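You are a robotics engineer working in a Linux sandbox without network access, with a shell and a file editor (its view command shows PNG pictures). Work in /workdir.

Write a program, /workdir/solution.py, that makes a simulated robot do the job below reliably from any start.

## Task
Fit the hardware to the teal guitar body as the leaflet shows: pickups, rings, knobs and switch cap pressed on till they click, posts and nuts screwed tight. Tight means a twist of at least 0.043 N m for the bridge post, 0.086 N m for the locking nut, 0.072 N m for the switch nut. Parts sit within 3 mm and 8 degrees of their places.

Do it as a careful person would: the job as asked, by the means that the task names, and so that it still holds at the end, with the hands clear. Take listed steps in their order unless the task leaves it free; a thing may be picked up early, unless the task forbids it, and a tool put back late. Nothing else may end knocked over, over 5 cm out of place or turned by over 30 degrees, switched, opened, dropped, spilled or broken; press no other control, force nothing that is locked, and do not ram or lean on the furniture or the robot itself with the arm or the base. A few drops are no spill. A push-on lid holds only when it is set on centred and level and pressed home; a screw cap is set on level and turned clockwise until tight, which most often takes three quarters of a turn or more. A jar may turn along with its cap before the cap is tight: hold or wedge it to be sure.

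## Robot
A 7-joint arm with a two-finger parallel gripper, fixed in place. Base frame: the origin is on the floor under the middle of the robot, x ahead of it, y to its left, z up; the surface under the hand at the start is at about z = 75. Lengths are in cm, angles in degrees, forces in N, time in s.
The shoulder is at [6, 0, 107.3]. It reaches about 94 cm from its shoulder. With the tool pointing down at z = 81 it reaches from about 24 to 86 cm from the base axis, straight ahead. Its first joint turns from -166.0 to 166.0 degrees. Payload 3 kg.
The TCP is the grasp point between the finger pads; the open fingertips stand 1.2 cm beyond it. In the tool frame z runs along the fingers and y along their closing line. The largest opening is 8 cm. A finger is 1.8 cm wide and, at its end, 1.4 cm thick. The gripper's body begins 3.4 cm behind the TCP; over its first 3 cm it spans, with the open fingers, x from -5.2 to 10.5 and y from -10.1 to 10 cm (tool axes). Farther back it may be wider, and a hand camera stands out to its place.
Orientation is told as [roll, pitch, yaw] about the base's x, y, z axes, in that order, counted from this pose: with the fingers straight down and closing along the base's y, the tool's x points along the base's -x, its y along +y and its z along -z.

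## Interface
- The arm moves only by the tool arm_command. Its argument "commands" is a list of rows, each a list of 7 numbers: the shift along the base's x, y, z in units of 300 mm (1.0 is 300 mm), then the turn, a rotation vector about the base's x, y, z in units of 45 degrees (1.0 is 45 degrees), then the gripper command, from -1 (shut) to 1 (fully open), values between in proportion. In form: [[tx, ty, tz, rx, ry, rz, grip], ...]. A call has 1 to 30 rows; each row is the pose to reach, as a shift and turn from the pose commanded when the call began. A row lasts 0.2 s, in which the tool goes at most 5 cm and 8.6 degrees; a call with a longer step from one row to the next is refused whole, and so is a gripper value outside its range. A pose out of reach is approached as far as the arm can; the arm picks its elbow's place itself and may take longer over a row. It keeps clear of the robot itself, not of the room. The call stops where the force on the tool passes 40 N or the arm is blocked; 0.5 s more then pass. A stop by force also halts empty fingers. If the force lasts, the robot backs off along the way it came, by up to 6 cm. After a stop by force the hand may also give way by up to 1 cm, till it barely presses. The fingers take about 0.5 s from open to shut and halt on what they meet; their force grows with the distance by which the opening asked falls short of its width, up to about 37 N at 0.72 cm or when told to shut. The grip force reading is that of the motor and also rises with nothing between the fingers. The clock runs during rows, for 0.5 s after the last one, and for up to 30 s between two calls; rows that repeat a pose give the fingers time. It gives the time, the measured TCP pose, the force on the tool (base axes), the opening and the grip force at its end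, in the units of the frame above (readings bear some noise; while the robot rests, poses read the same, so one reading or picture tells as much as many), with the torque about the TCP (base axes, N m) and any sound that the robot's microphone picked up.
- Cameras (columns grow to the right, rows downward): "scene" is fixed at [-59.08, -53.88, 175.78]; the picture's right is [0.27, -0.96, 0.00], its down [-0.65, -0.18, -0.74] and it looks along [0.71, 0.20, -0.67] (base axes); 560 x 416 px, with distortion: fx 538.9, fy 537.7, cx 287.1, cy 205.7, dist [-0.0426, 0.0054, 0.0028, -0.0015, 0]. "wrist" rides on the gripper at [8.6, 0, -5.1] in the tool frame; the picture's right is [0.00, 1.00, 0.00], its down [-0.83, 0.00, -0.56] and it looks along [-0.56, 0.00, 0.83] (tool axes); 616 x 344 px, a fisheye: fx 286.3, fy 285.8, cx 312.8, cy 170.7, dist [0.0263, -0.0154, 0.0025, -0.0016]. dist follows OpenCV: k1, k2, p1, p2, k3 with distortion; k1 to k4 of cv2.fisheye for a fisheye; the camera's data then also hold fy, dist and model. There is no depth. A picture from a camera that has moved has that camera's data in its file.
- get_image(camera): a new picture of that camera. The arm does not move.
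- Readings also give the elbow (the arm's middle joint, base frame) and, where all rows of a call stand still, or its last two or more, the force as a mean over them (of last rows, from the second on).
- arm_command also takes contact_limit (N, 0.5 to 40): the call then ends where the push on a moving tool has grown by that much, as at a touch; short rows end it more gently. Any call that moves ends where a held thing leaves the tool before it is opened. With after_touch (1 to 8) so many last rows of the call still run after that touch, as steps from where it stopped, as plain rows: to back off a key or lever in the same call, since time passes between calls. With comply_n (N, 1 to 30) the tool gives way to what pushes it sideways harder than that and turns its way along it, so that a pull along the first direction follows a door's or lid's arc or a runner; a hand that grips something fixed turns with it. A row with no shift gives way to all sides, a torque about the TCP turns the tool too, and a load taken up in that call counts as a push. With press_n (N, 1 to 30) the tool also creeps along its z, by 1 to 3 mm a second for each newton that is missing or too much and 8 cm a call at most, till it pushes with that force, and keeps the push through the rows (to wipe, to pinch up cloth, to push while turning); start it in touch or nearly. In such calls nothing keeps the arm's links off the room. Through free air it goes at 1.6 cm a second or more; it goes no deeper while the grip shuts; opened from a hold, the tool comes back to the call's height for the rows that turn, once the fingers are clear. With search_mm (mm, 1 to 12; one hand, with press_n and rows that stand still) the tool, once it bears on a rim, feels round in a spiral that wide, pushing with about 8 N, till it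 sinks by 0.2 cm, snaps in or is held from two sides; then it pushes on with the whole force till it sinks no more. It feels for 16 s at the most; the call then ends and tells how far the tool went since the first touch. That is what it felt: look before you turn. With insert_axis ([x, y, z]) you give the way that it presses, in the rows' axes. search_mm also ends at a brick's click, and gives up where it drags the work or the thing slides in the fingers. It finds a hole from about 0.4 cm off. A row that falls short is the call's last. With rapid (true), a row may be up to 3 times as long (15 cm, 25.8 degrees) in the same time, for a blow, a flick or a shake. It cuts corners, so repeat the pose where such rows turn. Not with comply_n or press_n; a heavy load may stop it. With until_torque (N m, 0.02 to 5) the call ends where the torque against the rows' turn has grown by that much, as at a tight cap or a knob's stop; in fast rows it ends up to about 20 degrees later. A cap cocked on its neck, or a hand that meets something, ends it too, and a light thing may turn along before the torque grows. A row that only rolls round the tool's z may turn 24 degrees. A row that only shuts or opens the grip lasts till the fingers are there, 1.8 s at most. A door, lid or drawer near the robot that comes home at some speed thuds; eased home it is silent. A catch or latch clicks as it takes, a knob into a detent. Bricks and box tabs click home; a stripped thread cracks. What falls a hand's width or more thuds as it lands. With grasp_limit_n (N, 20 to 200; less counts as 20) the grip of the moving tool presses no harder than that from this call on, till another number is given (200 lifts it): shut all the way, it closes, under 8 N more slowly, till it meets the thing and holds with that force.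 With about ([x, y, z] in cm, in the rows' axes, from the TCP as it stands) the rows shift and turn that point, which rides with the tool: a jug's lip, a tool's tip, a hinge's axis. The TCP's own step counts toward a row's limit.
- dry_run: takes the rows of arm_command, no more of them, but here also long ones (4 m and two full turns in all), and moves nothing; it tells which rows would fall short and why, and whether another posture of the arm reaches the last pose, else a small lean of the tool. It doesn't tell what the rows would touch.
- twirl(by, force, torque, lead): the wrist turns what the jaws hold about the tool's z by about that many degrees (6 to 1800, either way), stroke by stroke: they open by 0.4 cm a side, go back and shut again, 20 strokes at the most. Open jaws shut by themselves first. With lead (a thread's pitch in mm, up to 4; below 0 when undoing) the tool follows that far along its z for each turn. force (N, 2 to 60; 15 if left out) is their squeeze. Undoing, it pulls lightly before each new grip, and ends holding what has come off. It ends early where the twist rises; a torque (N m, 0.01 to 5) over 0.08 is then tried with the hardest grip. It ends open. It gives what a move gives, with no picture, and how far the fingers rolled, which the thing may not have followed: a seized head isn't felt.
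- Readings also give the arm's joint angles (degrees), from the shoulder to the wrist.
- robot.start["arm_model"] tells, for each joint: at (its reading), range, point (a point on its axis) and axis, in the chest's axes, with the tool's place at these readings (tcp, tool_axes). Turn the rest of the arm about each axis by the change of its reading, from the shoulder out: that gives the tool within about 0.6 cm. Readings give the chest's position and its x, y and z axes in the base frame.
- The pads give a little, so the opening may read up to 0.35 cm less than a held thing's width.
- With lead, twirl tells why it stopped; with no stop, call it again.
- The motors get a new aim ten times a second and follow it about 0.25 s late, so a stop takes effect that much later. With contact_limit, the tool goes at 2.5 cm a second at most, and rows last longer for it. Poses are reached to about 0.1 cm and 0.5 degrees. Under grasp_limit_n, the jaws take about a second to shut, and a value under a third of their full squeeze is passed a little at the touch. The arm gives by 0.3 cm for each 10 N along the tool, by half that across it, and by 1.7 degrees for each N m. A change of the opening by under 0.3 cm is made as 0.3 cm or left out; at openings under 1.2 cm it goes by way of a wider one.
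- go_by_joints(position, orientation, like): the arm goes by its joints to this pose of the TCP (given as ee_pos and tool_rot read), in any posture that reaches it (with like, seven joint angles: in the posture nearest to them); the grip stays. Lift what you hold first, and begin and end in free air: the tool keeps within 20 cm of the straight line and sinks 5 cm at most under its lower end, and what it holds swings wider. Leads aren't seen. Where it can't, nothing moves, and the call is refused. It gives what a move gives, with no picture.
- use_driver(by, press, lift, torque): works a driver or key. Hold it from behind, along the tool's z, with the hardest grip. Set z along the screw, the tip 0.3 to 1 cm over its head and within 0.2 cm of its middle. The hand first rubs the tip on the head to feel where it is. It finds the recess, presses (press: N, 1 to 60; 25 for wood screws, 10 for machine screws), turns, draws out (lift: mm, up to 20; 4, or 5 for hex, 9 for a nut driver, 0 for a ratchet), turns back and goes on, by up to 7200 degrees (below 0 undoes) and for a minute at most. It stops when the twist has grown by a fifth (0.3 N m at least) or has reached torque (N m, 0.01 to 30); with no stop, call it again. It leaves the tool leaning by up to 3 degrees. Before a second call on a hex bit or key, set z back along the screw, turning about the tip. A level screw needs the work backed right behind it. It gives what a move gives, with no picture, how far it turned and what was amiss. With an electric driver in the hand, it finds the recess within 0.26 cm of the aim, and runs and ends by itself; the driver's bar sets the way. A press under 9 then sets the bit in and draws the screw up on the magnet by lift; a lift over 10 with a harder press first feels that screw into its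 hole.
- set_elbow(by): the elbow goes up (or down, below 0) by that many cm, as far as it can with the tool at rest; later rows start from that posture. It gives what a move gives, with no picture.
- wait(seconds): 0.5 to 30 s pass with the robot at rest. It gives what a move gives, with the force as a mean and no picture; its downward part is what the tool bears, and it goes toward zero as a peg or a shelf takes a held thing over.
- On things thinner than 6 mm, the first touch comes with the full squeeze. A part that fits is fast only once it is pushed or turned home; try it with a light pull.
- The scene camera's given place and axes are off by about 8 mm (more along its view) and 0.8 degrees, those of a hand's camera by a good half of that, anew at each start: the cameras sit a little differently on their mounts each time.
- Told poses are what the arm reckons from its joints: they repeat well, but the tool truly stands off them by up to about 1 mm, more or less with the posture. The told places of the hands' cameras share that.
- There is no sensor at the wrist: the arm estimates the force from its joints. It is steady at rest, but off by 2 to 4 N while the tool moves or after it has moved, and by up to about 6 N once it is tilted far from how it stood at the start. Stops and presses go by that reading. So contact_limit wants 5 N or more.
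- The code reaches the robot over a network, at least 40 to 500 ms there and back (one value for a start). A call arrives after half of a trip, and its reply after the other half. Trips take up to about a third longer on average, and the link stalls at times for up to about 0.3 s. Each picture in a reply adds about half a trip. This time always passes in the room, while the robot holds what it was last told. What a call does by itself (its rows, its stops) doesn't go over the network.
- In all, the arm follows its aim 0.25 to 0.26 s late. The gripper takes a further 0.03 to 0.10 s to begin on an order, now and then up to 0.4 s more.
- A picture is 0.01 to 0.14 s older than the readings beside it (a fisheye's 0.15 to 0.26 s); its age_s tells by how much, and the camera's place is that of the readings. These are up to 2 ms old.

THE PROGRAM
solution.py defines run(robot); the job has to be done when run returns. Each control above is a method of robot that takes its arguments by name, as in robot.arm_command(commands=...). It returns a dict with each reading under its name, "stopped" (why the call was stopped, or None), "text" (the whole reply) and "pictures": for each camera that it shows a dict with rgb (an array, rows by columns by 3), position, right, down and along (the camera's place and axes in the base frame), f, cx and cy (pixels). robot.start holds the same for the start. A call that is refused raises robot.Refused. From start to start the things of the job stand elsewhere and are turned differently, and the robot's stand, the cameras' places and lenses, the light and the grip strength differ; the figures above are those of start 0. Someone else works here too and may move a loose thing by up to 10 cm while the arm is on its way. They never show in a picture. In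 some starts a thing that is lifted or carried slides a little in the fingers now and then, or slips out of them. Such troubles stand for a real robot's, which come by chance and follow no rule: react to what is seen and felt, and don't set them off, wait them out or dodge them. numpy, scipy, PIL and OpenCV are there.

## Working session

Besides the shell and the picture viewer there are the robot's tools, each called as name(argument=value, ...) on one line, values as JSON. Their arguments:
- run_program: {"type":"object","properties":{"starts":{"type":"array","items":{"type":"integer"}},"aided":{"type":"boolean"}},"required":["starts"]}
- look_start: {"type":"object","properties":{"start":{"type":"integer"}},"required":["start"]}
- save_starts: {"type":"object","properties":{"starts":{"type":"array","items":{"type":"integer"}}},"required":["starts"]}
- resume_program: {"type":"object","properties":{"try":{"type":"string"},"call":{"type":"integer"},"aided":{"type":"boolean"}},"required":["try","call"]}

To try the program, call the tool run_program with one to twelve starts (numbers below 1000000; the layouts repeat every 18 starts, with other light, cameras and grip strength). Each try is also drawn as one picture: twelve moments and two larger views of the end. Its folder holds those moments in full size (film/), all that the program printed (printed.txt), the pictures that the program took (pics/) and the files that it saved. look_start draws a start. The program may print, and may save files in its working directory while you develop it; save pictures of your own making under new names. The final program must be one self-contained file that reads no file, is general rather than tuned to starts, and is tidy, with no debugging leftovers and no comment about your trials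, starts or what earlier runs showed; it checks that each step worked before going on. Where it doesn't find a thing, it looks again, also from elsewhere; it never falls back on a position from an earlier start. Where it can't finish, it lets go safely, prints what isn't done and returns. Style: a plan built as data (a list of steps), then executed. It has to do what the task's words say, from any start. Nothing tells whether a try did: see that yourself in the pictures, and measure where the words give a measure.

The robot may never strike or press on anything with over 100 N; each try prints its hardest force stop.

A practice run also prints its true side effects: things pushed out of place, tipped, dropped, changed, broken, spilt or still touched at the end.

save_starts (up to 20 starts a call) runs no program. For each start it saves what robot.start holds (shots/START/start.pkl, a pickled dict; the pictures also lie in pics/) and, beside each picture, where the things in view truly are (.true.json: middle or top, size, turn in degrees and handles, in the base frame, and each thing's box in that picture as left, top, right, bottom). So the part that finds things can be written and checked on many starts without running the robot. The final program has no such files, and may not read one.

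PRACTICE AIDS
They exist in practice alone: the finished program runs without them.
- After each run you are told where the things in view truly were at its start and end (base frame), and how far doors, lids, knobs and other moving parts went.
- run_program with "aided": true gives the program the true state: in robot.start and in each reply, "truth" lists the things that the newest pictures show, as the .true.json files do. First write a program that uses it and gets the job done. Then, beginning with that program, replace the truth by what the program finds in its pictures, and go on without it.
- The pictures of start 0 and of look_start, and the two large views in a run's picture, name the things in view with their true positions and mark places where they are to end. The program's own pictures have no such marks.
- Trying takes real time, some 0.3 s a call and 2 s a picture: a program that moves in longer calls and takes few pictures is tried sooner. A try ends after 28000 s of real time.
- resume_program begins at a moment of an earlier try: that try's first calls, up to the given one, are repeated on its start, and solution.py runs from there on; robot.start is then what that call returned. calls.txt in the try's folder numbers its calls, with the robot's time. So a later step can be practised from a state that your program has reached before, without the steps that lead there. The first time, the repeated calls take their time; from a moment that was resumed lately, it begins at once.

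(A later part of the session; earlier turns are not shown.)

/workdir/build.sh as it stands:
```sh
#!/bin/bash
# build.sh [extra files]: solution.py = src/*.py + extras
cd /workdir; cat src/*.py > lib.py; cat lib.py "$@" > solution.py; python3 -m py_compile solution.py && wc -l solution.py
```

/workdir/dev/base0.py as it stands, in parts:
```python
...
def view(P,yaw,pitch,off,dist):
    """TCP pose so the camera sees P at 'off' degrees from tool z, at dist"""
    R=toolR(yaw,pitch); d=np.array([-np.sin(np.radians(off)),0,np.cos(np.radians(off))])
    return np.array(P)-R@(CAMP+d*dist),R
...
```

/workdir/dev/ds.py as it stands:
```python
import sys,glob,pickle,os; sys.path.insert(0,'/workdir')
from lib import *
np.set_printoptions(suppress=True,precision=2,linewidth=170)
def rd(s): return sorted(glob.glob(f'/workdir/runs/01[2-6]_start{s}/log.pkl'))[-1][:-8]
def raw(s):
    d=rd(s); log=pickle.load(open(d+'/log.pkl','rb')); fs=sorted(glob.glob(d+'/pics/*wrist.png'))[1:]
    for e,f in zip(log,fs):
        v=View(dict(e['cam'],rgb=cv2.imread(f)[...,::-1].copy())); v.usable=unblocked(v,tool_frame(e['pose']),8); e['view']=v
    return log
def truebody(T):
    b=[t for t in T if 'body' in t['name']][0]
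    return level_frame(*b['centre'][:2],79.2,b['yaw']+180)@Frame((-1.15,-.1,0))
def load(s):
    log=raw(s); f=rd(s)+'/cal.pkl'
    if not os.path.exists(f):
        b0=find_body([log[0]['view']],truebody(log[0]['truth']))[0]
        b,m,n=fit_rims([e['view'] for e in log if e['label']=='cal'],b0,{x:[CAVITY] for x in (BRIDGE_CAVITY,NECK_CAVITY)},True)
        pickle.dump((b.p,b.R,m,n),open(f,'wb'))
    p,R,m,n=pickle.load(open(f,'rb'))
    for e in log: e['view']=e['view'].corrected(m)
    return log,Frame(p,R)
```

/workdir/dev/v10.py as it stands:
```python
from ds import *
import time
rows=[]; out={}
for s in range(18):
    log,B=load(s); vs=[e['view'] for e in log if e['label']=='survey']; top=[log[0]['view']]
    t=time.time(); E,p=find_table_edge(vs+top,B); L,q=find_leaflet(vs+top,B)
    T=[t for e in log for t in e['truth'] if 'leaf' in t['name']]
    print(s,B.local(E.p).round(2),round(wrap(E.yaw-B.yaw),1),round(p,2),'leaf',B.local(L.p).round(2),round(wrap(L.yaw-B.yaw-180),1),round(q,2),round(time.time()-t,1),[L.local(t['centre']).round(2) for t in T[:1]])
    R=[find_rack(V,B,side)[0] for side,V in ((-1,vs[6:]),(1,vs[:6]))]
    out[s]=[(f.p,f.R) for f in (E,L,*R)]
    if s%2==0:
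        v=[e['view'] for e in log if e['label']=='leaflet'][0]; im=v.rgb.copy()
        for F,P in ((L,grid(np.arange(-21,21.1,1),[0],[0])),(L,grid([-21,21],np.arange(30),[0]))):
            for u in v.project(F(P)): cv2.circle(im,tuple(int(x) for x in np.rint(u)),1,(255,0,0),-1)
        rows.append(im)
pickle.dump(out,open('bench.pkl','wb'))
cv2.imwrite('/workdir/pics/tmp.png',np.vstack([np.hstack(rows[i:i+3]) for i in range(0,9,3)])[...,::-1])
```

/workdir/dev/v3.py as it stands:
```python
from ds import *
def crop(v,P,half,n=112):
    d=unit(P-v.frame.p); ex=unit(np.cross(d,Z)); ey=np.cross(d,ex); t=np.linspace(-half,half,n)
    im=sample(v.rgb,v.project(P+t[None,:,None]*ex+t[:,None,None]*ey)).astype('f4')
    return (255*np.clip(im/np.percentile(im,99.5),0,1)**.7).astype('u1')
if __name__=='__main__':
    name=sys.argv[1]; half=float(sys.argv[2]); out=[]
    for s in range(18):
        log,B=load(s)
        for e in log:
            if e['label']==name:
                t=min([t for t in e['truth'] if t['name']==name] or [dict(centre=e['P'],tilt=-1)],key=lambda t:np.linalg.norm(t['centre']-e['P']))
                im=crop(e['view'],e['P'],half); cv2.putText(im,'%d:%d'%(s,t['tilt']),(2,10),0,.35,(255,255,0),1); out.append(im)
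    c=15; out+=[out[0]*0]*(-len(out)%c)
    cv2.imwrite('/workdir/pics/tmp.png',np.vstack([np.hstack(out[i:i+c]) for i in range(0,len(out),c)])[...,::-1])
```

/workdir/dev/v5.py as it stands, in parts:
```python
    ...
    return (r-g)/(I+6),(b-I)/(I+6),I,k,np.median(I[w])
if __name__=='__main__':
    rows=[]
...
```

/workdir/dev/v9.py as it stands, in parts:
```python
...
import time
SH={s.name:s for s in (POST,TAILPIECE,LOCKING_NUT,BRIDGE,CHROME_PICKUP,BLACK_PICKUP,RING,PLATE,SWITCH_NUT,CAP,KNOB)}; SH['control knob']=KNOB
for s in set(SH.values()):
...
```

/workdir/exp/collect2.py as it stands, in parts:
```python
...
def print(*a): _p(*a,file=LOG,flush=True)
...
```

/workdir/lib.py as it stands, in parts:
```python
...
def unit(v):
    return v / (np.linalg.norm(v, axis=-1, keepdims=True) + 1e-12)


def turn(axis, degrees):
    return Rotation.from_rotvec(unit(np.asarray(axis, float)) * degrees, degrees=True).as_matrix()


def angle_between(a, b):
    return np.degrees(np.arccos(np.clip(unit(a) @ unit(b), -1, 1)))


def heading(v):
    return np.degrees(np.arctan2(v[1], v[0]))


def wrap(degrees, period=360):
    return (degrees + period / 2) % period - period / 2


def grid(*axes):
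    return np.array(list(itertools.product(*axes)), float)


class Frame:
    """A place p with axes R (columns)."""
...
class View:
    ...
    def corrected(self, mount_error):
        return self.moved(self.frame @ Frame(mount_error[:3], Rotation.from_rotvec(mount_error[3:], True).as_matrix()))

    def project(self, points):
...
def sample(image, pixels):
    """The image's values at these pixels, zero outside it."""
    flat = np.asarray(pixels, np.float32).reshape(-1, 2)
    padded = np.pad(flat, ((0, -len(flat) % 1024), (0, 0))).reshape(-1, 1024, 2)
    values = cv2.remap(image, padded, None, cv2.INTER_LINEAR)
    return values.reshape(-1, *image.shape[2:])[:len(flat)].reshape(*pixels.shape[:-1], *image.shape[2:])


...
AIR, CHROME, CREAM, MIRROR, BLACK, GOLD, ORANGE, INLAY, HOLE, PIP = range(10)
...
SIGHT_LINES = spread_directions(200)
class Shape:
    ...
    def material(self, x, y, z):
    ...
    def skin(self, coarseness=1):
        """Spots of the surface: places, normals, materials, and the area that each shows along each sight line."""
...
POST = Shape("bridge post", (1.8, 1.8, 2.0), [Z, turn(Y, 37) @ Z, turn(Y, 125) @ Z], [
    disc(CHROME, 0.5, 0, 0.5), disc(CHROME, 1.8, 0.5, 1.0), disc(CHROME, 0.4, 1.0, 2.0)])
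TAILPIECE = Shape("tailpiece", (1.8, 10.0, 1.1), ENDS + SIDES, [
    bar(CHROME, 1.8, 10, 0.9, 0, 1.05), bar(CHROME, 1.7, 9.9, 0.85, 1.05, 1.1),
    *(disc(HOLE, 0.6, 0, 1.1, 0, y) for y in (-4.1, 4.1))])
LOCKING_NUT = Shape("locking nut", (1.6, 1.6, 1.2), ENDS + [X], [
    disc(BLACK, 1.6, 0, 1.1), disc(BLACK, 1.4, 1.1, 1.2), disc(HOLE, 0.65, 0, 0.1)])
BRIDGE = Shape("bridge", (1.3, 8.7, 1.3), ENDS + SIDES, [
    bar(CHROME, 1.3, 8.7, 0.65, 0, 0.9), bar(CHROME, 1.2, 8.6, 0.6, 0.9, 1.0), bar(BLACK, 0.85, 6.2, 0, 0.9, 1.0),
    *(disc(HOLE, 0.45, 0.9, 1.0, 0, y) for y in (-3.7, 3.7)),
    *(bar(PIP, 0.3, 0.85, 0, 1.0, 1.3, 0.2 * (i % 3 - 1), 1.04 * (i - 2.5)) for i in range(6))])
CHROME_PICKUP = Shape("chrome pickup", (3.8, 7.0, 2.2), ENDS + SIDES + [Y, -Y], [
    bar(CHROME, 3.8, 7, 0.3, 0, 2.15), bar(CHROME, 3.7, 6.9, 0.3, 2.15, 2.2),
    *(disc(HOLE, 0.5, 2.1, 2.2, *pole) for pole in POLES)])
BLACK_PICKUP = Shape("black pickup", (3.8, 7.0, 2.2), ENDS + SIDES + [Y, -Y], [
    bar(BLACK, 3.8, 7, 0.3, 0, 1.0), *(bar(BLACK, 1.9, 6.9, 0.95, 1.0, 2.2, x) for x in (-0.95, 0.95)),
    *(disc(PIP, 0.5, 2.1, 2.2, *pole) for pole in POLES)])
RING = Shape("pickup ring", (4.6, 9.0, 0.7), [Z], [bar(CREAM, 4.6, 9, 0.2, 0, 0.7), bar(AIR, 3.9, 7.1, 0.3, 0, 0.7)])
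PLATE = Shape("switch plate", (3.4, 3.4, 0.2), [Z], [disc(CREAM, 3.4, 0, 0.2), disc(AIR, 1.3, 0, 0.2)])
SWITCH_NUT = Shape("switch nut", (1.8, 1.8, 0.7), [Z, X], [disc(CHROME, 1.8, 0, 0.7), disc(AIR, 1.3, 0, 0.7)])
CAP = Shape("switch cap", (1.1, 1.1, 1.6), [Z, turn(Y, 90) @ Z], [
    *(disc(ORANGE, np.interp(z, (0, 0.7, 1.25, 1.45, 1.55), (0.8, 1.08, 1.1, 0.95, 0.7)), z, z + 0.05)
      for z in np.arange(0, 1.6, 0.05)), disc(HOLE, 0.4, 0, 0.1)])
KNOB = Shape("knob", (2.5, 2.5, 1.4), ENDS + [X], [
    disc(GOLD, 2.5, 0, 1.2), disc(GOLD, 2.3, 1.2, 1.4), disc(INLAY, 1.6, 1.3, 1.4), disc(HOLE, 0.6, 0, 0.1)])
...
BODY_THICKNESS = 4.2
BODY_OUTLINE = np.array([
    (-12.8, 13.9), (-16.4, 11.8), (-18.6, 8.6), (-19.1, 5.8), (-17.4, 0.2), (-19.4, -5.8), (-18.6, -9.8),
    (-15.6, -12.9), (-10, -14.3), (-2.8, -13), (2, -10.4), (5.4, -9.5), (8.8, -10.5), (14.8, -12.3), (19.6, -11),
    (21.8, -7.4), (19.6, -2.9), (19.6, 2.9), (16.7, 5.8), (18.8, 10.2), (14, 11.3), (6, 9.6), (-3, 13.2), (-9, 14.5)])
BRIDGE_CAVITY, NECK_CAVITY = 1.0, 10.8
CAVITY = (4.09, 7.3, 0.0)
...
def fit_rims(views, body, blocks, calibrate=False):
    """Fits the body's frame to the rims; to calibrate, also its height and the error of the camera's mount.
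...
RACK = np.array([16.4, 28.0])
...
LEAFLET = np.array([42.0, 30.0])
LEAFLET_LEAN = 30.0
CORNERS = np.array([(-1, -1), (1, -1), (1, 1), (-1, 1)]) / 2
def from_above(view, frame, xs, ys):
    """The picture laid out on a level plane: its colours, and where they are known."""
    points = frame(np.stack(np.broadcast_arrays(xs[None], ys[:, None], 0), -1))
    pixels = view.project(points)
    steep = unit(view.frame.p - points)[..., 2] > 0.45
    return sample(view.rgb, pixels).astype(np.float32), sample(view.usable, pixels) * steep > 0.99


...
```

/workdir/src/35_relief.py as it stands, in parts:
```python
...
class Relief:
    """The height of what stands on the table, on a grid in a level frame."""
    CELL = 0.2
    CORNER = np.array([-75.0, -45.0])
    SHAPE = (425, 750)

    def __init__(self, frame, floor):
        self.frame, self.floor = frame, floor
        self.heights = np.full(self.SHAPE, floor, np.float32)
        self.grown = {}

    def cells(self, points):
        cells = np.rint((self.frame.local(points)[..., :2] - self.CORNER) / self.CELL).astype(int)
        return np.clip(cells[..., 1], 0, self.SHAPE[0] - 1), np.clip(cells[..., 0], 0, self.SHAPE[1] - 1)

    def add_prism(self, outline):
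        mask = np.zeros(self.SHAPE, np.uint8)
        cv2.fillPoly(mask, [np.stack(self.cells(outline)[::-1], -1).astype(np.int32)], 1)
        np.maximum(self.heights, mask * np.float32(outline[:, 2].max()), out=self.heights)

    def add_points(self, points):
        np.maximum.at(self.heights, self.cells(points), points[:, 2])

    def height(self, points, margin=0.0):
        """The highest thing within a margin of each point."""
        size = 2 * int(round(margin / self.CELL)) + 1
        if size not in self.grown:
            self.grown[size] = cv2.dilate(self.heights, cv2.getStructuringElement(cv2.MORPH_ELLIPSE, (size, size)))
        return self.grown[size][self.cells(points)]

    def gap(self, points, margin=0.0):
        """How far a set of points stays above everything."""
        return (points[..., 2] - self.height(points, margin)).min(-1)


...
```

View /workdir/pics/tmp.png

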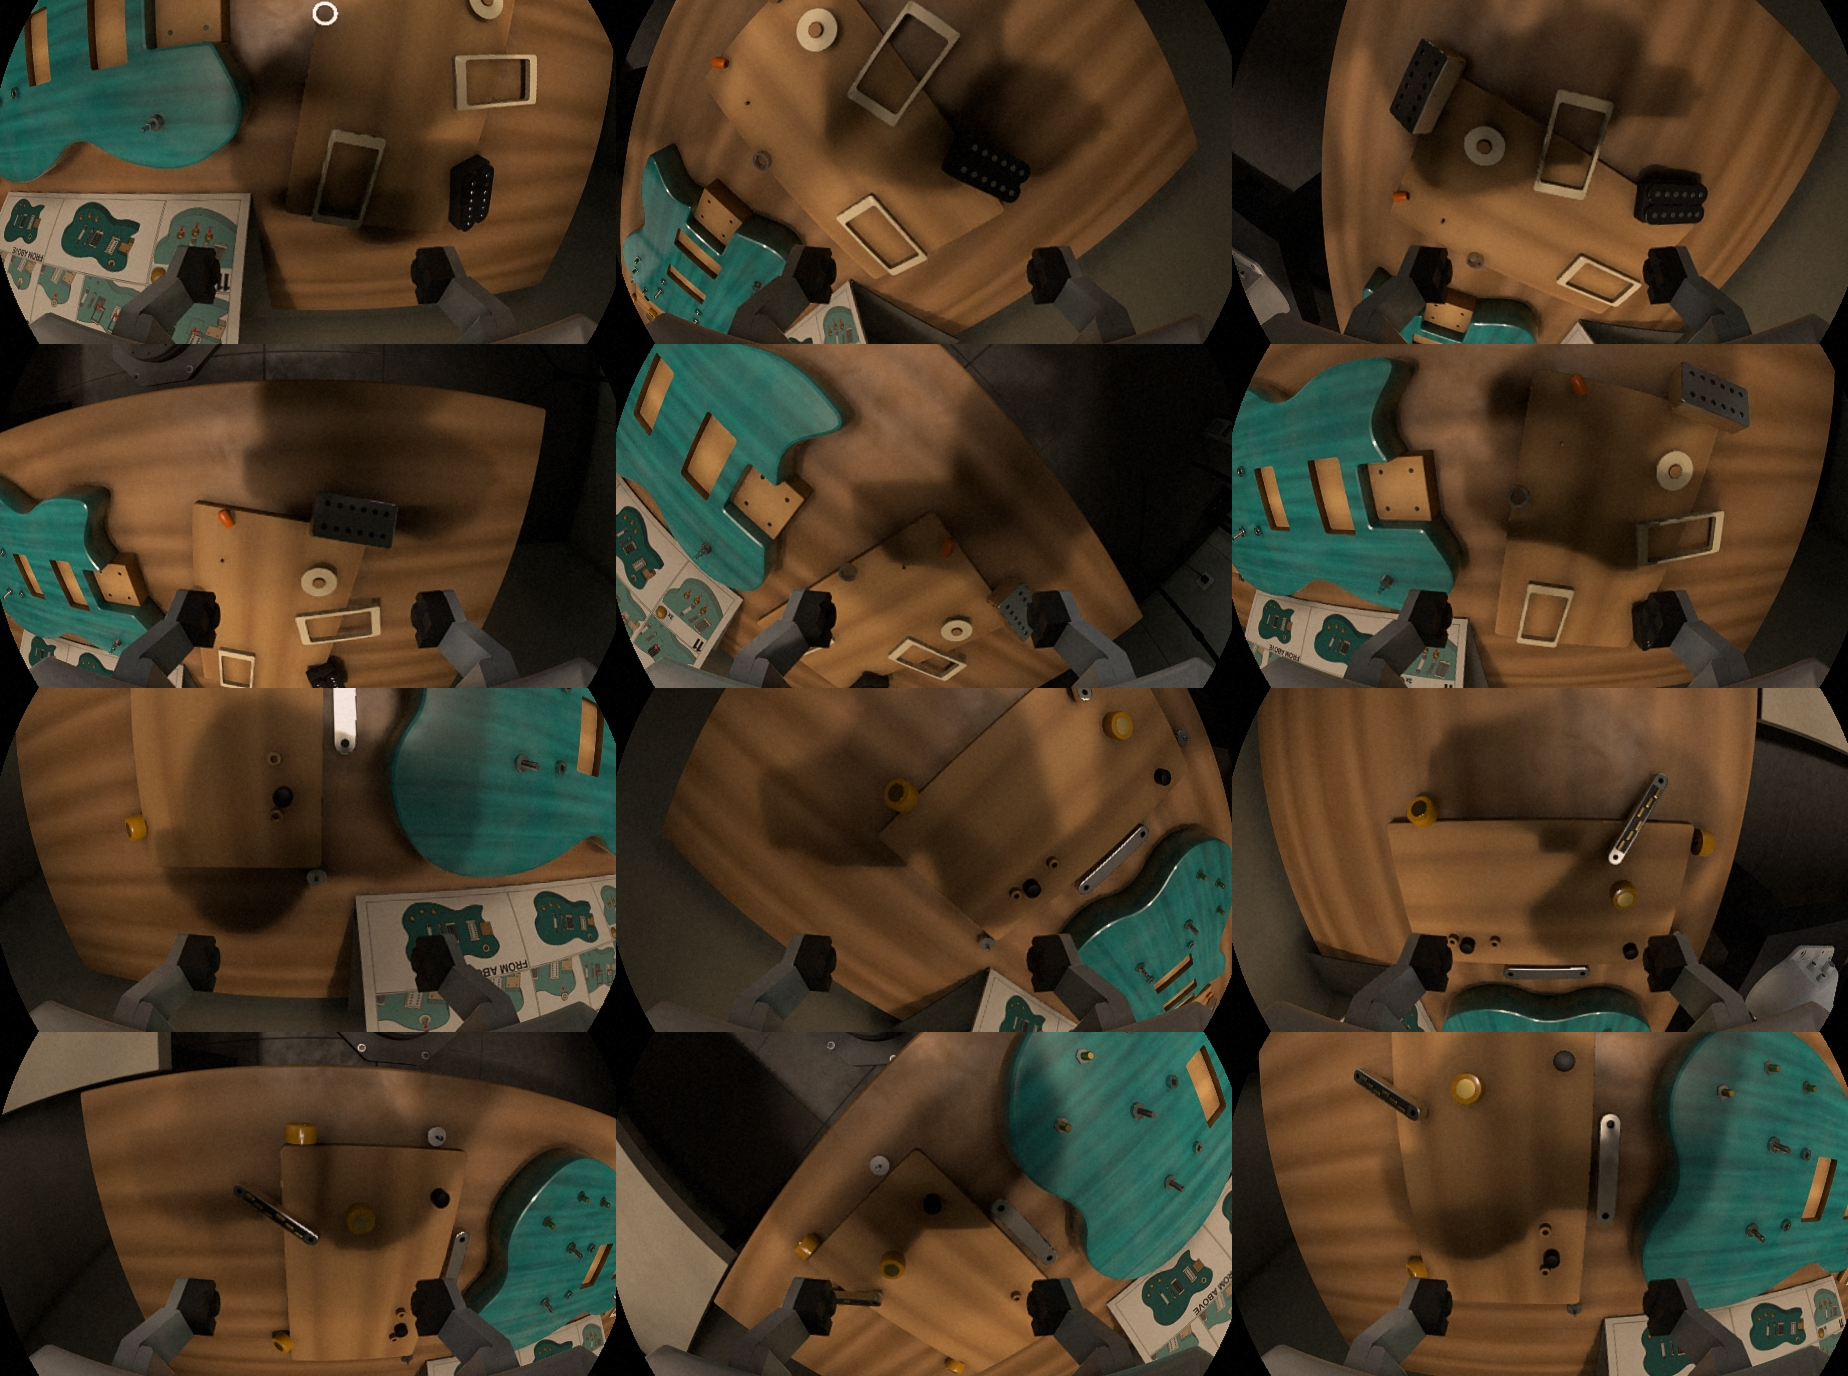

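View /workdir/start0/pics/000_scene.png

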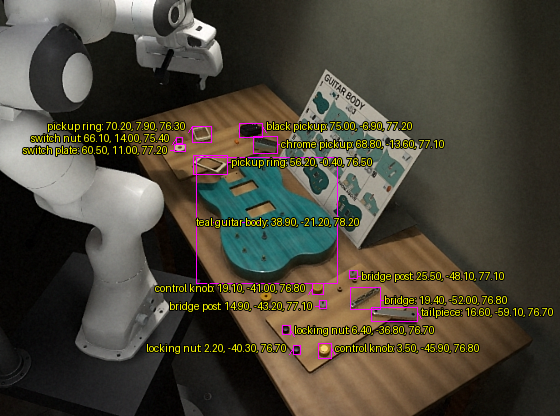

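```bash
cd /workdir/dev && python - <<'E'
import re
s=open('ds.py').read()
s=s.replace("""        b,m,n=fit_rims([e['view'] for e in log if e['label']=='cal'],b0,{x:[CAVITY] for x in (BRIDGE_CAVITY,NECK_CAVITY)},True)
""","""        BL={x:[CAVITY] for x in (BRIDGE_CAVITY,NECK_CAVITY)}; cal=[e['view'] for e in log if e['label']=='cal']
        b,m,n=fit_rims(cal,b0,BL,True)
        ex=[e['view'] for e in log if e['label'] in('top','survey','leaflet') and fit_rims([e['view'].corrected(m)],b,BL)[2]>50]
        b,m,n=fit_rims(cal+ex,b,BL,True)
""")
open('ds.py','w').write(s)
E
rm -f ../runs/*/cal.pkl; time python v10.py
```

```text
0 [ 0.   19.75 -4.2 ] 0.0 1.87 leaf [  0.5  -16.98  -4.2 ] -0.7 2.09 0.4 []
1 [ 0.   19.75 -4.2 ] 0.0 2.18 leaf [  3.5 -17.5  -4.2] -0.0 3.39 0.3 []
2 [ 0.   19.75 -4.2 ] 0.0 1.89 leaf [ -1.25 -17.11  -4.2 ] 2.0 2.97 0.3 []
3 [ 0.   19.75 -4.2 ] 0.0 1.88 leaf [ -2.26 -17.95  -4.2 ] -0.7 2.88 0.4 []
4 [-0.   19.75 -4.2 ] 0.0 1.73 leaf [  1.02 -17.54  -4.2 ] 2.3 3.02 0.4 []
5 [-0.   19.75 -4.2 ] 0.0 1.7 leaf [  2.23 -17.76  -4.2 ] -1.3 2.83 0.3 []
6 [ 0.   19.75 -4.2 ] 0.3 1.54 leaf [  2.  -17.   -4.2] -1.3 2.01 0.4 []
7 [ 0.   19.75 -4.2 ] 0.0 1.87 leaf [  1.25 -16.5   -4.2 ] -0.0 2.08 0.3 []
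8 [-0.   19.75 -4.2 ] 0.0 1.77 leaf [  8.   -17.22  -4.2 ] 0.3 2.72 0.4 []
9 [ 0.   19.75 -4.2 ] 0.0 1.78 leaf [ -0.75 -18.    -4.2 ] -0.0 3.15 0.3 [array([-0.33, 16.14, -1.35])]
10 [-0.   19.75 -4.2 ] 0.0 2.0 leaf [  0.02 -17.59  -4.2 ] 2.6 3.1 0.4 []
11 [-0.   19.75 -4.2 ] 0.0 1.8 leaf [  5.99 -18.02  -4.2 ] -0.3 2.73 0.4 []
12 [ 0.   19.75 -4.2 ] 0.0 1.83 leaf [  1.98 -17.75  -4.2 ] -1.7 2.8 0.3 []
13 [ 0.   19.75 -4.2 ] 0.0 1.9 leaf [  1.02 -17.53  -4.2 ] 1.7 3.17 0.3 []
14 [-0.   19.75 -4.2 ] 0.0 1.98 leaf [ -2.75 -16.92  -4.2 ] -1.0 2.46 0.3 []
15 [-0.   19.75 -4.2 ] 0.0 1.72 leaf [  0.99 -17.48  -4.2 ] -1.4 2.81 0.3 [array([-0.03, 16.15, -1.47])]
16 [ 0.01 19.5  -4.2 ] 0.6 1.4 leaf [  0.25 -16.76  -4.22] 0.4 2.09 0.3 []
17 [ 0.   19.75 -4.2 ] 0.0 1.71 leaf [  1.   -16.75  -4.2 ] -0.0 2.21 0.3 []
real	2m26.277s
user	2m29.765s
sys	0m1.940s
```

```bash
cd /workdir/dev && python v3.py "bridge post" 1.8
```

```text
(no output)
```

View /workdir/pics/tmp.png

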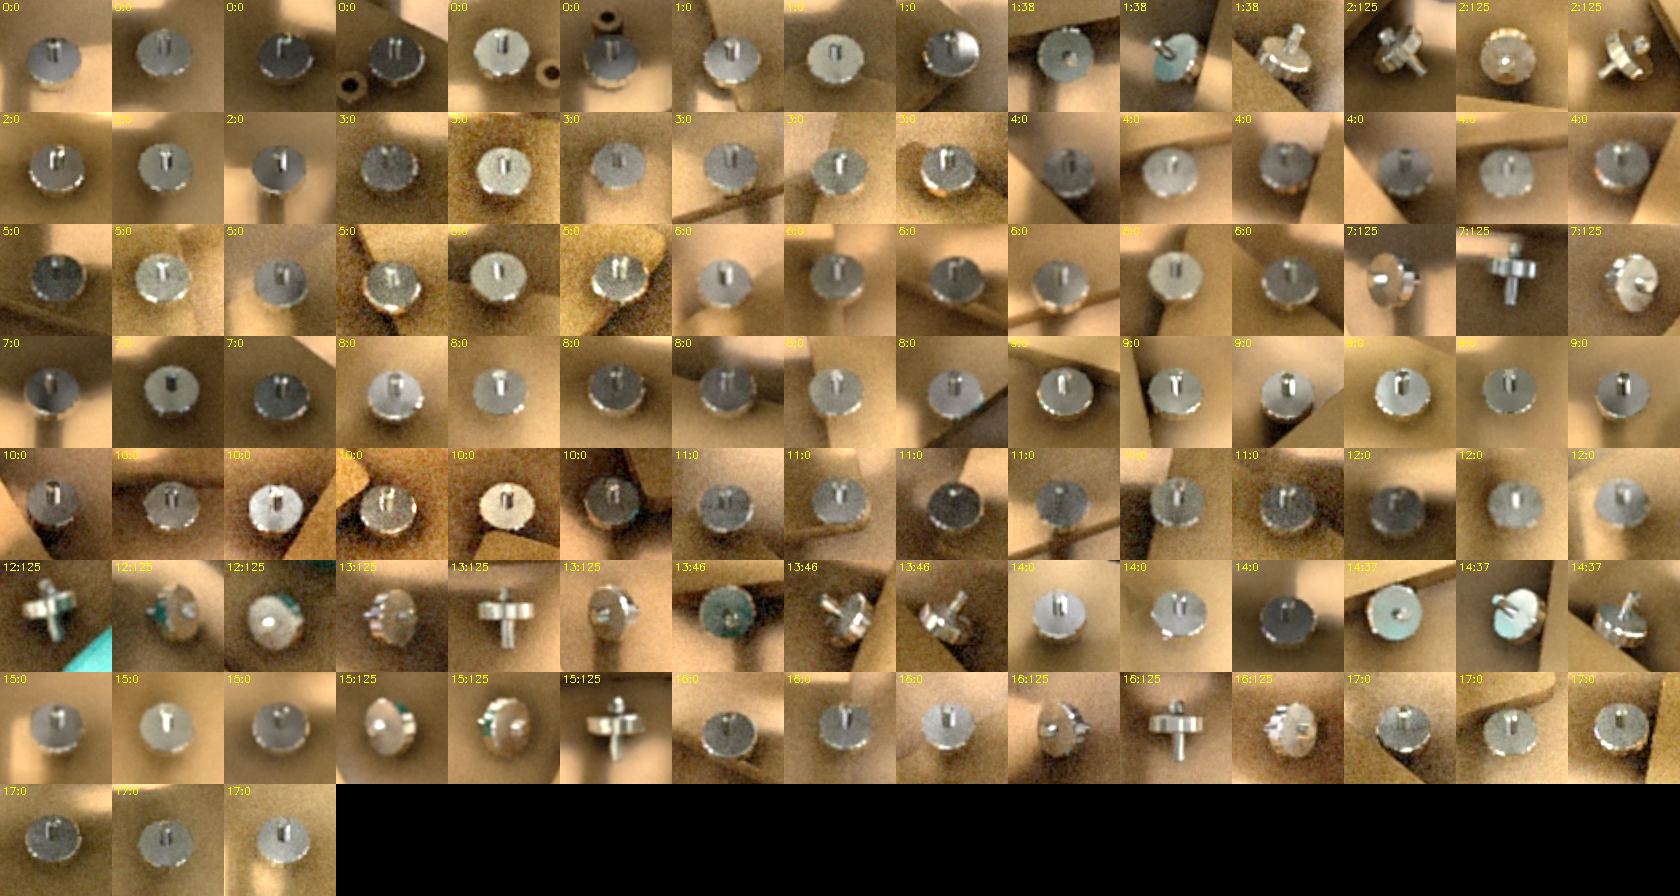

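```bash
cd /workdir && cat > src/60_scene.py <<'E'


# ---------------------------------------------------------------- what is known of the table

class Part:
    """A loose or fitted part. Its frame is None while its place is not known."""

    def __init__(self, shape, side, frame=None):
        self.shape, self.side, self.frame = shape, side, frame
        self.seat = None

    @property
    def points(self):
        return self.frame(self.shape.points)


def circle(x, y, radius, z):
    angles = np.arange(12) * np.pi / 6
    return np.c_[x + radius * np.cos(angles), y + radius * np.sin(angles), np.full(12, z)]


def rectangle(size, x, y, z):
    return np.c_[CORNERS * size[:2] + (x, y), np.full(4, z)]


BUSHINGS = [(-3.8, -3.7), (-3.8, 3.7)]
STUDS = [(-8.6, -4.1), (-8.6, 4.1)]
POTS = [(-5.0, 9.8), (-10.2, 10.4), (-14.8, 7.6)]
SWITCH = (15.0, -8.4)
BODY_PINS = ([(*xy, 0.6, 0.55) for xy in BUSHINGS] + [(*xy, 0.3, 1.15) for xy in POTS] +
             [(*xy, *size) for xy in STUDS for size in ((0.7, 0.33), (0.3, 2.2))] + [(*SWITCH, 0.6, 0.85), (*SWITCH, 0.2, 2.3)])
RACK_PINS = {-1: [(4.7, -9.2, 0.5, 0.9), (4.7, -4.6, 0.5, 0.9)], 1: [(4.5, 8.55, 1.1, 1.0), (4.5, 8.55, 0.5, 1.6), (-5.1, 8.55, 0.2, 1.0)]}
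TABLE_LENGTH, TABLE_DEPTH = 108.0, 48.0


class Scene:
    def __init__(self, body):
        self.body, self.racks, self.parts = body, {}, []
        self.edge = body @ Frame((0, 19.5, -BODY_THICKNESS))
        self.sheet, self.sheet_size = body @ Frame((2, -16, -BODY_THICKNESS), turn(Z, 180) @ turn(X, 90 - LEAFLET_LEAN)), LEAFLET + (16, 0)
        self.tint = np.ones(3)

    @property
    def table(self):
        return self.body.p[2] - BODY_THICKNESS

    def solids(self):
        """The outlines of the tops of the fixed things, lowest first, and the heights that they stand on."""
        slabs = [(rack(rectangle(RACK, 0, 0, 0)), self.table) for rack in self.racks.values()]
        slabs.append((self.body(np.c_[BODY_OUTLINE, np.zeros(len(BODY_OUTLINE))]), self.table))
        pins = [(rack(circle(*pin)), rack.p[2]) for side, rack in self.racks.items() for pin in RACK_PINS[side]]
        return slabs, pins + [(self.body(circle(*pin)), self.body.p[2]) for pin in BODY_PINS]

    def others(self, *parts):
        return [part for part in self.parts if part.frame and part not in parts]

    def ground(self):
        """The table, the racks and the body."""
        relief = Relief(self.edge, self.table)
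        for outline, _ in self.solids()[0]:
            relief.add_prism(outline)
        return relief

    def relief(self, *without):
        """All that the hand must keep clear of."""
        relief = self.ground()
        for outline, _ in self.solids()[1]:
            relief.add_prism(outline)
        for part in self.others(*without):
            relief.add_points(part.points)
        width, length = self.sheet_size
        for y in np.arange(0, length, 0.5):
            relief.add_prism(self.sheet([(-width / 2, y, 0), (width / 2, y, 0), (width / 2, y + 1, 0), (-width / 2, y + 1, 0)]))
        relief.add_prism(self.edge(rectangle((150, 30), 0, -TABLE_DEPTH - 17.5, 100)))
        return relief
E
cat > src/65_fit.py <<'E'


# ---------------------------------------------------------------- finding a part in pictures

def wood_tint(views):
    colours = np.vstack([view.rgb[view.usable > 0][::7] for view in views]).astype(float)
    red, green, blue = colours.T
    wooden = (red > 1.12 * green) & (red < 1.8 * green) & (blue < 0.85 * green) & (blue > 0.3 * green) & (green > 25)
    return np.median(colours[wooden] / green[wooden, None], 0)


def ramp(values, middle, half_width):
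    return np.clip((values - middle) / half_width, -1, 1)


def rate_materials(rgb, bare, cell):
    """For each material, how well each pixel fits it rather than the wood or the teal round it: -1 to 1."""
    def blur(image, reach):
        size = int(reach / cell) | 1
        return cv2.blur(cv2.blur(image, (size, size)), (size, size))

    def round_about(image, weight, default):
        return (blur(image * weight, 2.5) + 0.02 * default) / (blur(weight, 2.5) + 0.02)

    def top_hat(kind):
        size = int(0.9 / cell) | 1
        return cv2.morphologyEx(shade, kind, cv2.getStructuringElement(cv2.MORPH_ELLIPSE, (size, size)))

    r, g, b = np.moveaxis(cv2.GaussianBlur(rgb, (0, 0), 0.035 / cell), -1, 0)
    light = (r + g) / 2
    red, blue, shade = (r - g) / (light + 6), (b - light) / (light + 6), np.log(light + 6)
    teal = ramp(red, -0.5, -0.15)
    wood = (bare & (np.abs(red) < 0.1) & (blue > -0.45) & (blue < 0.2) & (light > 14)).astype(np.float32)
    red, blue = red - round_about(red, wood, 0.02), blue - round_about(blue, wood, -0.09)
    lit = light / round_about(light, np.maximum(wood, teal > 0), 45)
    grey = (blue / 0.52 - red / 0.22) / 2
    rough = blur(np.abs(shade - blur(shade, 0.25)), 0.15)
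    rated = np.zeros((10, *light.shape), np.float32)
    rated[CHROME] = rated[CREAM] = ramp(grey, 0.35, 0.25)
    rated[CREAM] = np.minimum(rated[CREAM], ramp(lit, 0.55, 0.2))
    rated[MIRROR] = 0.5 * np.maximum(ramp(grey, 0.2, 0.25), ramp(rough, 0.06, 0.04))
    rated[BLACK] = np.minimum(ramp(lit * (1 - 0.6 * np.clip(grey, 0, 1)), 0.42, -0.2), ramp(lit, 1.0, -0.3))
    rated[ORANGE] = ramp(red, 0.25, 0.12)
    rated[GOLD] = np.minimum(ramp(blue, -0.3, -0.15), -rated[ORANGE] + 0.5)
    rated[INLAY] = 0.5
    rated[HOLE] = 2 * ramp(top_hat(cv2.MORPH_BLACKHAT), 0.25, 0.25)
    rated[PIP] = 2 * ramp(top_hat(cv2.MORPH_TOPHAT), 0.25, 0.25)
    return np.minimum(rated, 2 - 1.5 * (teal + 1) * (np.arange(10) != MIRROR)[:, None, None])


class Patch:
    """What a picture shows round a place, laid out on a level plane and rated for each material."""

    def __init__(self, view, scene, centre, reach, cell):
        self.eye, self.level, self.cell = view.frame.p.astype(np.float32), float(centre[2]), cell
        self.corner = (centre[:2] - reach).astype(np.float32)
        steps = np.arange(-reach, reach, cell)
        self.rgb, known = from_above(view, Frame(centre), steps, steps)
        self.size = len(steps)
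        on_table = np.zeros(known.shape, np.uint8)
        self.draw(on_table, scene.edge(rectangle((TABLE_LENGTH, TABLE_DEPTH), 0, -TABLE_DEPTH / 2 - 0.2, 0)), 1)
        self.draw(on_table, scene.sheet(rectangle((scene.sheet_size[0] + 0.6, 10.6), 0, 5, 0)), 0)
        self.heights = np.zeros(known.shape, np.float32)
        slabs, pins = scene.solids()
        for outline, foot in slabs + pins:
            if np.abs(outline[:, :2] - centre[:2]).min(0).max() < reach + 25:
                for z in np.linspace(foot, outline[0, 2], 6):
                    self.draw(self.heights, np.c_[outline[:, :2], np.full(len(outline), z)], z)
        known &= on_table > 0
        known[[0, -1]] = known[:, [0, -1]] = False
        self.known = known
        self.rated = np.rint(rate_materials(self.rgb / scene.tint.astype(np.float32), known, cell) * known * 50).astype(np.int8)
        for outline, foot in pins:
            self.forget(np.vstack([outline, np.c_[outline[:, :2], np.full(len(outline), foot)]]), solid=True)

    def pixels(self, points):
        share = (self.eye[2] - self.level) / np.maximum(self.eye[2] - points[..., 2], 1) / self.cell
        return [np.clip((points[..., i] - self.eye[i]) * share + (self.eye[i] - self.corner[i]) / self.cell + 0.5,
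                        -1e4, 1e4).astype(np.int32) for i in (0, 1)]

    def draw(self, image, outline, value):
        cv2.fillPoly(image, [np.stack(self.pixels(outline), -1)], float(value))

    def forget(self, points, solid=False):
        """Takes out of the ratings what shows a thing that is known."""
        columns, rows = np.clip(self.pixels(points), 0, self.size - 1)
        mask = np.zeros(self.known.shape, np.uint8)
        mask[rows, columns] = 1
        if solid:
            cv2.fillConvexPoly(mask, cv2.convexHull(np.c_[columns, rows]), 1)
        else:
            mask = cv2.dilate(mask, np.ones((int(0.4 / self.cell) | 1,) * 2, np.uint8))
        self.rated[:, mask > 0] = 0
        self.known &= mask == 0


class Evidence:
    """Some pictures of a place, against which poses of a part are rated."""

    def __init__(self, views, scene, centre, reach, cell, *sought):
        self.patches = [Patch(view, scene, centre, reach, cell) for view in views]
        self.ground, self.relief = scene.ground(), scene.relief(*sought)
        for part in scene.others(*sought):
            self.forget(part)

    def forget(self, part):
        for patch in self.patches:
            patch.forget(part.points)

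    def rate(self, shape, places, turns, coarseness):
        """For each pose, the area that looks like the part less the area that does not, and the area in view."""
        spots, normals, shown, materials = shape.skin(coarseness)
        places, turns = places.astype(np.float32), turns.astype(np.float32)
        points = spots @ turns.transpose(0, 2, 1) + places[:, None]
        rising = turns[:, 2] @ normals.T
        shiny = (materials == CHROME) | (materials == CREAM)
        score, area = np.zeros((2, len(places)))
        for patch in self.patches:
            sight = unit(patch.eye - places)
            local = np.einsum("kij,ki->kj", turns, sight)
            facing = np.maximum(local @ normals.T, 0)
            columns, rows = np.clip(patch.pixels(points), 0, patch.size - 1)
            index = rows * patch.size + columns
            weight = facing * shown[(local @ SIGHT_LINES.T).argmax(1)] * (points[..., 2] > patch.heights.take(index) - 0.3)
            looks = np.where(shiny & (2 * facing * rising - sight[:, 2:] < 0.15), MIRROR, materials)
            score += (weight * patch.rated.take(looks * patch.size ** 2 + index)).sum(1) / 50
            area += (weight * patch.known.take(index)).sum(1)
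        return score, area

    def lowest(self, shape, places, turns, relief, margin):
        """How far each pose is above lying on the relief."""
        return relief.gap(shape.skin(2)[0] @ turns.transpose(0, 2, 1) + places[:, None], margin)

    def merit(self, shape, places, turns, coarseness):
        score, area = self.rate(shape, places, turns, coarseness)
        sunk = np.maximum(-self.lowest(shape, places, turns, self.ground, -0.3) - 0.05, 0)
        afloat = np.maximum(self.lowest(shape, places, turns, self.relief, 0.3) - 0.15, 0)
        return score - 0.5 * area * (sunk + afloat)

    def improve(self, shape, places, turns, coarseness, steps):
        """Each pose goes, again and again, to the mean of the best poses scattered round it."""
        chance = np.random.default_rng(0)
        levers = np.array([np.hypot(*np.delete(shape.size, axis)) / 2.5 for axis in range(3)])
        free = np.r_[1, 1, 1, 1 / levers * [1, 1, not shape.round]]
        count = len(places)
        for step in steps:
            changes = chance.normal(size=(count, 20, 6)) * free * step
            changes = np.concatenate([changes, -changes], 1)
            merits = self.merit(shape, (places[:, None] + changes[..., :3]).reshape(-1, 3), (turns[:, None] @ Rotation.from_rotvec(
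                changes[..., 3:].reshape(-1, 3)).as_matrix().reshape(count, -1, 3, 3)).reshape(-1, 3, 3), coarseness)
            best = np.argsort(-merits.reshape(count, -1))[:, :7]
            change = np.einsum("k,nkc->nc", np.arange(7, 0, -1) / 28, changes[np.arange(count)[:, None], best])
            places, turns = places + change[:, :3], turns @ Rotation.from_rotvec(change[:, 3:]).as_matrix()
        return places, turns, self.merit(shape, places, turns, coarseness)

    def search(self, shape, spots, seeds=8):
        """The best pose of the part at or near any of these spots, its merit, and the share of it that looks right."""
        turns = lying_turns(shape)
        places, turns = np.repeat(spots, len(turns), 0), np.tile(turns, (len(spots), 1, 1))
        merits = np.zeros(len(places))
        for i in range(0, len(places), 2000):
            some = slice(i, i + 2000)
            places[some, 2] -= self.lowest(shape, places[some], turns[some], self.ground, -0.3)
            merits[some] = self.rate(shape, places[some], turns[some], 3)[0]
        chosen = []
        for _ in range(seeds):
            chosen.append(merits.argmax())
            alike = np.abs(turns - turns[chosen[-1]])[..., 2].max(1) < 0.5
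            merits[alike & (np.linalg.norm(places - places[chosen[-1]], axis=1) < 0.4 + 0.3 * shape.radius)] = -1e9
        places, turns, merits = self.improve(shape, places[chosen], turns[chosen], 2, np.geomspace(0.35, 0.08, 10))
        best = np.argsort(-merits)[:3]
        places, turns, merits = self.improve(shape, places[best], turns[best], 1, np.geomspace(0.12, 0.02, 10))
        best = [merits.argmax()]
        area = self.rate(shape, places[best], turns[best], 1)[1][0]
        return Frame(places[best[0]], turns[best[0]]), merits.max(), merits.max() / max(area, 1e-6)


def turned_up(direction):
    """A turn that brings this direction of a part to the top."""
    return turn(np.cross(direction, Z) if abs(direction[2]) < 0.999 else Y, angle_between(direction, Z))


@functools.cache
def lying_turns(shape):
    """The turns in which the part is first tried."""
    turns = []
    for rest in shape.rests:
        if not shape.round:
            yaws = np.arange(0, 180, 10)
        else:
            yaws = [0] if abs(rest[2]) > 0.99 else np.arange(0, 360, 45)
        turns += [turn(Z, yaw) @ turned_up(rest) for yaw in yaws]
    return np.array(turns)
E
python - <<'E'
s=open('/workdir/src/35_relief.py').read()
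s=s.replace("""    CELL = 0.2
    CORNER = np.array([-75.0, -45.0])
    SHAPE = (425, 750)
""","""    CELL = 0.1
    CORNER = np.array([-62.0, -56.0])
    SHAPE = (640, 1240)
""")
s=s.replace("""        mask = np.zeros(self.SHAPE, np.uint8)
        cv2.fillPoly(mask, [np.stack(self.cells(outline)[::-1], -1).astype(np.int32)], 1)
        np.maximum(self.heights, mask * np.float32(outline[:, 2].max()), out=self.heights)
""","""        corners = np.stack(self.cells(outline)[::-1], -1).astype(np.int32)
        left, top, width, length = cv2.boundingRect(corners)
        part = self.heights[top:top + length, left:left + width]
        np.maximum(part, cv2.fillPoly(np.zeros_like(part), [corners], outline[:, 2].max(), offset=(-left, -top)), out=part)
""")
s=s.replace("""        np.maximum.at(self.heights, self.cells(points), points[:, 2])
""","""        for shift in grid((-0.08, 0, 0.08), (-0.08, 0, 0.08), [0]):
            np.maximum.at(self.heights, self.cells(points + shift), points[:, 2])
""")
s=s.replace("""        \"\"\"The highest thing within a margin of each point.\"\"\"
        size = 2 * int(round(margin / self.CELL)) + 1
        if size not in self.grown:
            self.grown[size] = cv2.dilate(self.heights, cv2.getStructuringElement(cv2.MORPH_ELLIPSE, (size, size)))
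        return self.grown[size][self.cells(points)]
""","""        \"\"\"The highest thing within a margin of each point; with a margin below zero, the lowest.\"\"\"
        if margin not in self.grown:
            disk = cv2.getStructuringElement(cv2.MORPH_ELLIPSE, (2 * round(abs(margin) / self.CELL) + 1,) * 2)
            self.grown[margin] = (cv2.dilate if margin > 0 else cv2.erode)(self.heights, disk)
        return self.grown[margin][self.cells(points)]
""")
open('/workdir/src/35_relief.py','w').write(s)
E
./build.sh; cat > dev/fit0.py <<'E'
from ds import *
import time
SH={'bridge post':POST,'tailpiece':TAILPIECE,'locking nut':LOCKING_NUT,'bridge':BRIDGE,'chrome pickup':CHROME_PICKUP,'black pickup':BLACK_PICKUP,'pickup ring':RING,'switch plate':PLATE,'switch nut':SWITCH_NUT,'switch cap':CAP,'control knob':KNOB}
BENCH=pickle.load(open('/workdir/dev/bench.pkl','rb'))
def scene_of(s):
    log,B=load(s); sc=Scene(B); E,L,T,N=[Frame(*f) for f in BENCH[s]]
    sc.edge=E; sc.sheet=L; sc.sheet_size=LEAFLET; sc.racks={-1:T,1:N}
    sc.tint=wood_tint([e['view'] for e in log if e['label']=='survey'])
    return log,sc
def groups(log):
    out=[]
    for e in log:
        if e['label'] in SH:
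            if out and np.allclose(out[-1][0]['P'],e['P']): out[-1].append(e)
            else: out.append([e])
    return out
def truth_of(g):
    T=[[t for t in e['truth'] if t['name']==g[0]['label'] and np.linalg.norm(t['centre']-g[0]['P'])<.6] for e in g]
    return T[0][0] if all(T) else None
def crop(v,P,half,n=112):
    d=unit(P-v.frame.p); ex=unit(np.cross(d,Z)); ey=np.cross(d,ex); t=np.linspace(-half,half,n)
    im=sample(v.rgb,v.project(P+t[None,:,None]*ex+t[:,None,None]*ey)).astype('f4')
    def pr(Q):
        q=Q-v.frame.p; q=q*(np.linalg.norm(P-v.frame.p)/(q@d))[:,None]
        return (np.c_[q@ex,q@ey]/half+1)*(n-1)/2
    return np.ascontiguousarray((255*np.clip(im/np.percentile(im,99.5),0,1)**.7).astype('u1')),pr
def overlay(v,shape,F,P,n=112,col=(255,0,0)):
    im,pr=crop(v,P,shape.radius+.4,n)
    for m,w,l,c,lo,hi,x,y in (shape.pieces if shape is not CAP else shape.pieces[0:32:15]+shape.pieces[31:32]):
        if m in (HOLE,PIP,INLAY) and shape not in (KNOB,LOCKING_NUT,CAP): continue
        a=np.arange(24)*np.pi/12+.13
        o=np.c_[x+np.sign(np.cos(a))*(w/2-c)+c*np.cos(a),y+np.sign(np.sin(a))*(l/2-c)+c*np.sin(a)]
        for z,cc in ((lo,(0,0,255)),(hi,col)):
            if hi-lo<.21 and z==lo and m!=HOLE: continue
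            cv2.polylines(im,[np.rint(pr(F(np.c_[o,np.full(24,z-shape.size[2]/2)]))*8).astype('i4')],True,cc if m!=HOLE else (0,255,0),1,cv2.LINE_8,3)
    return im
def sheet(out,c=15,f='/workdir/pics/tmp.png'):
    out=out+[out[0]*0]*(-len(out)%c)
    cv2.imwrite(f,np.vstack([np.hstack(out[i:i+c]) for i in range(0,len(out),c)])[...,::-1])
if __name__=='__main__':
    names=sys.argv[2].split(',') if len(sys.argv)>2 else list(SH); res={}; bad=[]
    for s in eval(sys.argv[1]):
        log,sc=scene_of(s)
        for g in groups(log):
            name=g[0]['label']; t=truth_of(g)
            if name not in names or t is None: continue
            sh=SH[name]; P=np.array(t['centre']); t0=time.time(); c=P+[.2,-.15,0]
            ev=Evidence([e['view'] for e in g],sc,c,sh.radius+3,.05); t1=time.time()
            F,m,q=ev.search(sh,c+grid(*[np.arange(-.6,.7,.3)]*2,[0]))
            pts=F(sh.points); tilt=angle_between(F.up,Z); dt=tilt-t['tilt']
            if sh in (RING,PLATE,SWITCH_NUT): dt=min(tilt,180-tilt)-min(t['tilt'],180-t['tilt'])
            Q=pts@turn(Z,t['yaw']); mid=turn(Z,t['yaw'])@((Q.min(0)+Q.max(0))/2)
            e=(F.p if t['tilt'] in (0,180) or not sh.round else mid)-P; dy=0 if sh.round else wrap(heading(F.R[:,1])-90-t['yaw'],180)
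            res.setdefault(name,[]).append([np.hypot(*e[:2]),e[2],dt,dy,q,t1-t0,time.time()-t1])
            if np.linalg.norm(e)>.3 or abs(dt)>9 or abs(dy)>3 or q<.2:
                print(s,name,t['tilt'],'err',e.round(2),round(dt),round(dy,1),'q',round(q,2))
                for x in g:
                    im=overlay(x['view'],sh,F,P); cv2.putText(im,'%d:%d'%(s,t['tilt']),(2,10),0,.35,(255,255,0),1); bad.append(im)
    for n,r in res.items():
        r=np.array(r); print(n.ljust(14),len(r),'xy %.2f/%.2f z %.2f+-%.2f tilt %.1f yaw %.1f q %.2f min %.2f t %.1f %.1f'%(np.median(r[:,0]),r[:,0].max(),np.median(r[:,1]),r[:,1].std(),np.median(abs(r[:,2])),np.median(abs(r[:,3])),np.median(r[:,4]),r[:,4].min(),r[:,5].mean(),r[:,6].mean()))
    if bad: sheet(bad[:150])
E
cd dev && time python fit0.py "(2,10,13)"
```

```text
982 solution.py
2 tailpiece 0 err [-0.01  0.1   0.04] 174 -0.2 q 0.81
13 locking nut 0 err [0.03 0.05 0.04] 10 0 q 0.93
control knob   6 xy 0.09/0.13 z -0.02+-0.05 tilt 2.6 yaw 0.0 q 0.59 min 0.34 t 0.0 0.2
tailpiece      3 xy 0.12/0.23 z 0.04+-0.05 tilt 4.0 yaw 0.3 q 0.81 min 0.79 t 0.1 0.3
bridge post    6 xy 0.15/0.20 z 0.01+-0.09 tilt 4.7 yaw 0.0 q 0.70 min 0.41 t 0.0 0.1
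locking nut    6 xy 0.16/0.20 z -0.02+-0.05 tilt 1.1 yaw 0.0 q 0.83 min 0.71 t 0.0 0.1
bridge         3 xy 0.14/0.17 z -0.00+-0.05 tilt 2.5 yaw 0.2 q 0.68 min 0.63 t 0.1 0.3
switch nut     2 xy 0.09/0.12 z 0.06+-0.07 tilt 2.6 yaw 0.0 q 0.59 min 0.59 t 0.0 0.2
chrome pickup  3 xy 0.07/0.12 z 0.03+-0.05 tilt 1.1 yaw 0.1 q 0.75 min 0.62 t 0.1 0.6
black pickup   3 xy 0.06/0.22 z -0.12+-0.09 tilt 1.3 yaw 2.4 q 0.93 min 0.89 t 0.1 0.6
switch plate   3 xy 0.06/0.11 z -0.05+-0.02 tilt 1.2 yaw 0.0 q 0.94 min 0.91 t 0.0 0.2
switch cap     3 xy 0.07/0.15 z -0.09+-0.03 tilt 7.1 yaw 0.0 q 0.84 min 0.82 t 0.0 0.1
pickup ring    6 xy 0.10/0.23 z -0.01+-0.06 tilt 0.4 yaw 0.5 q 0.78 min 0.74 t 0.1 0.2
real	0m16.265s
user	0m20.627s
sys	0m0.569s
```

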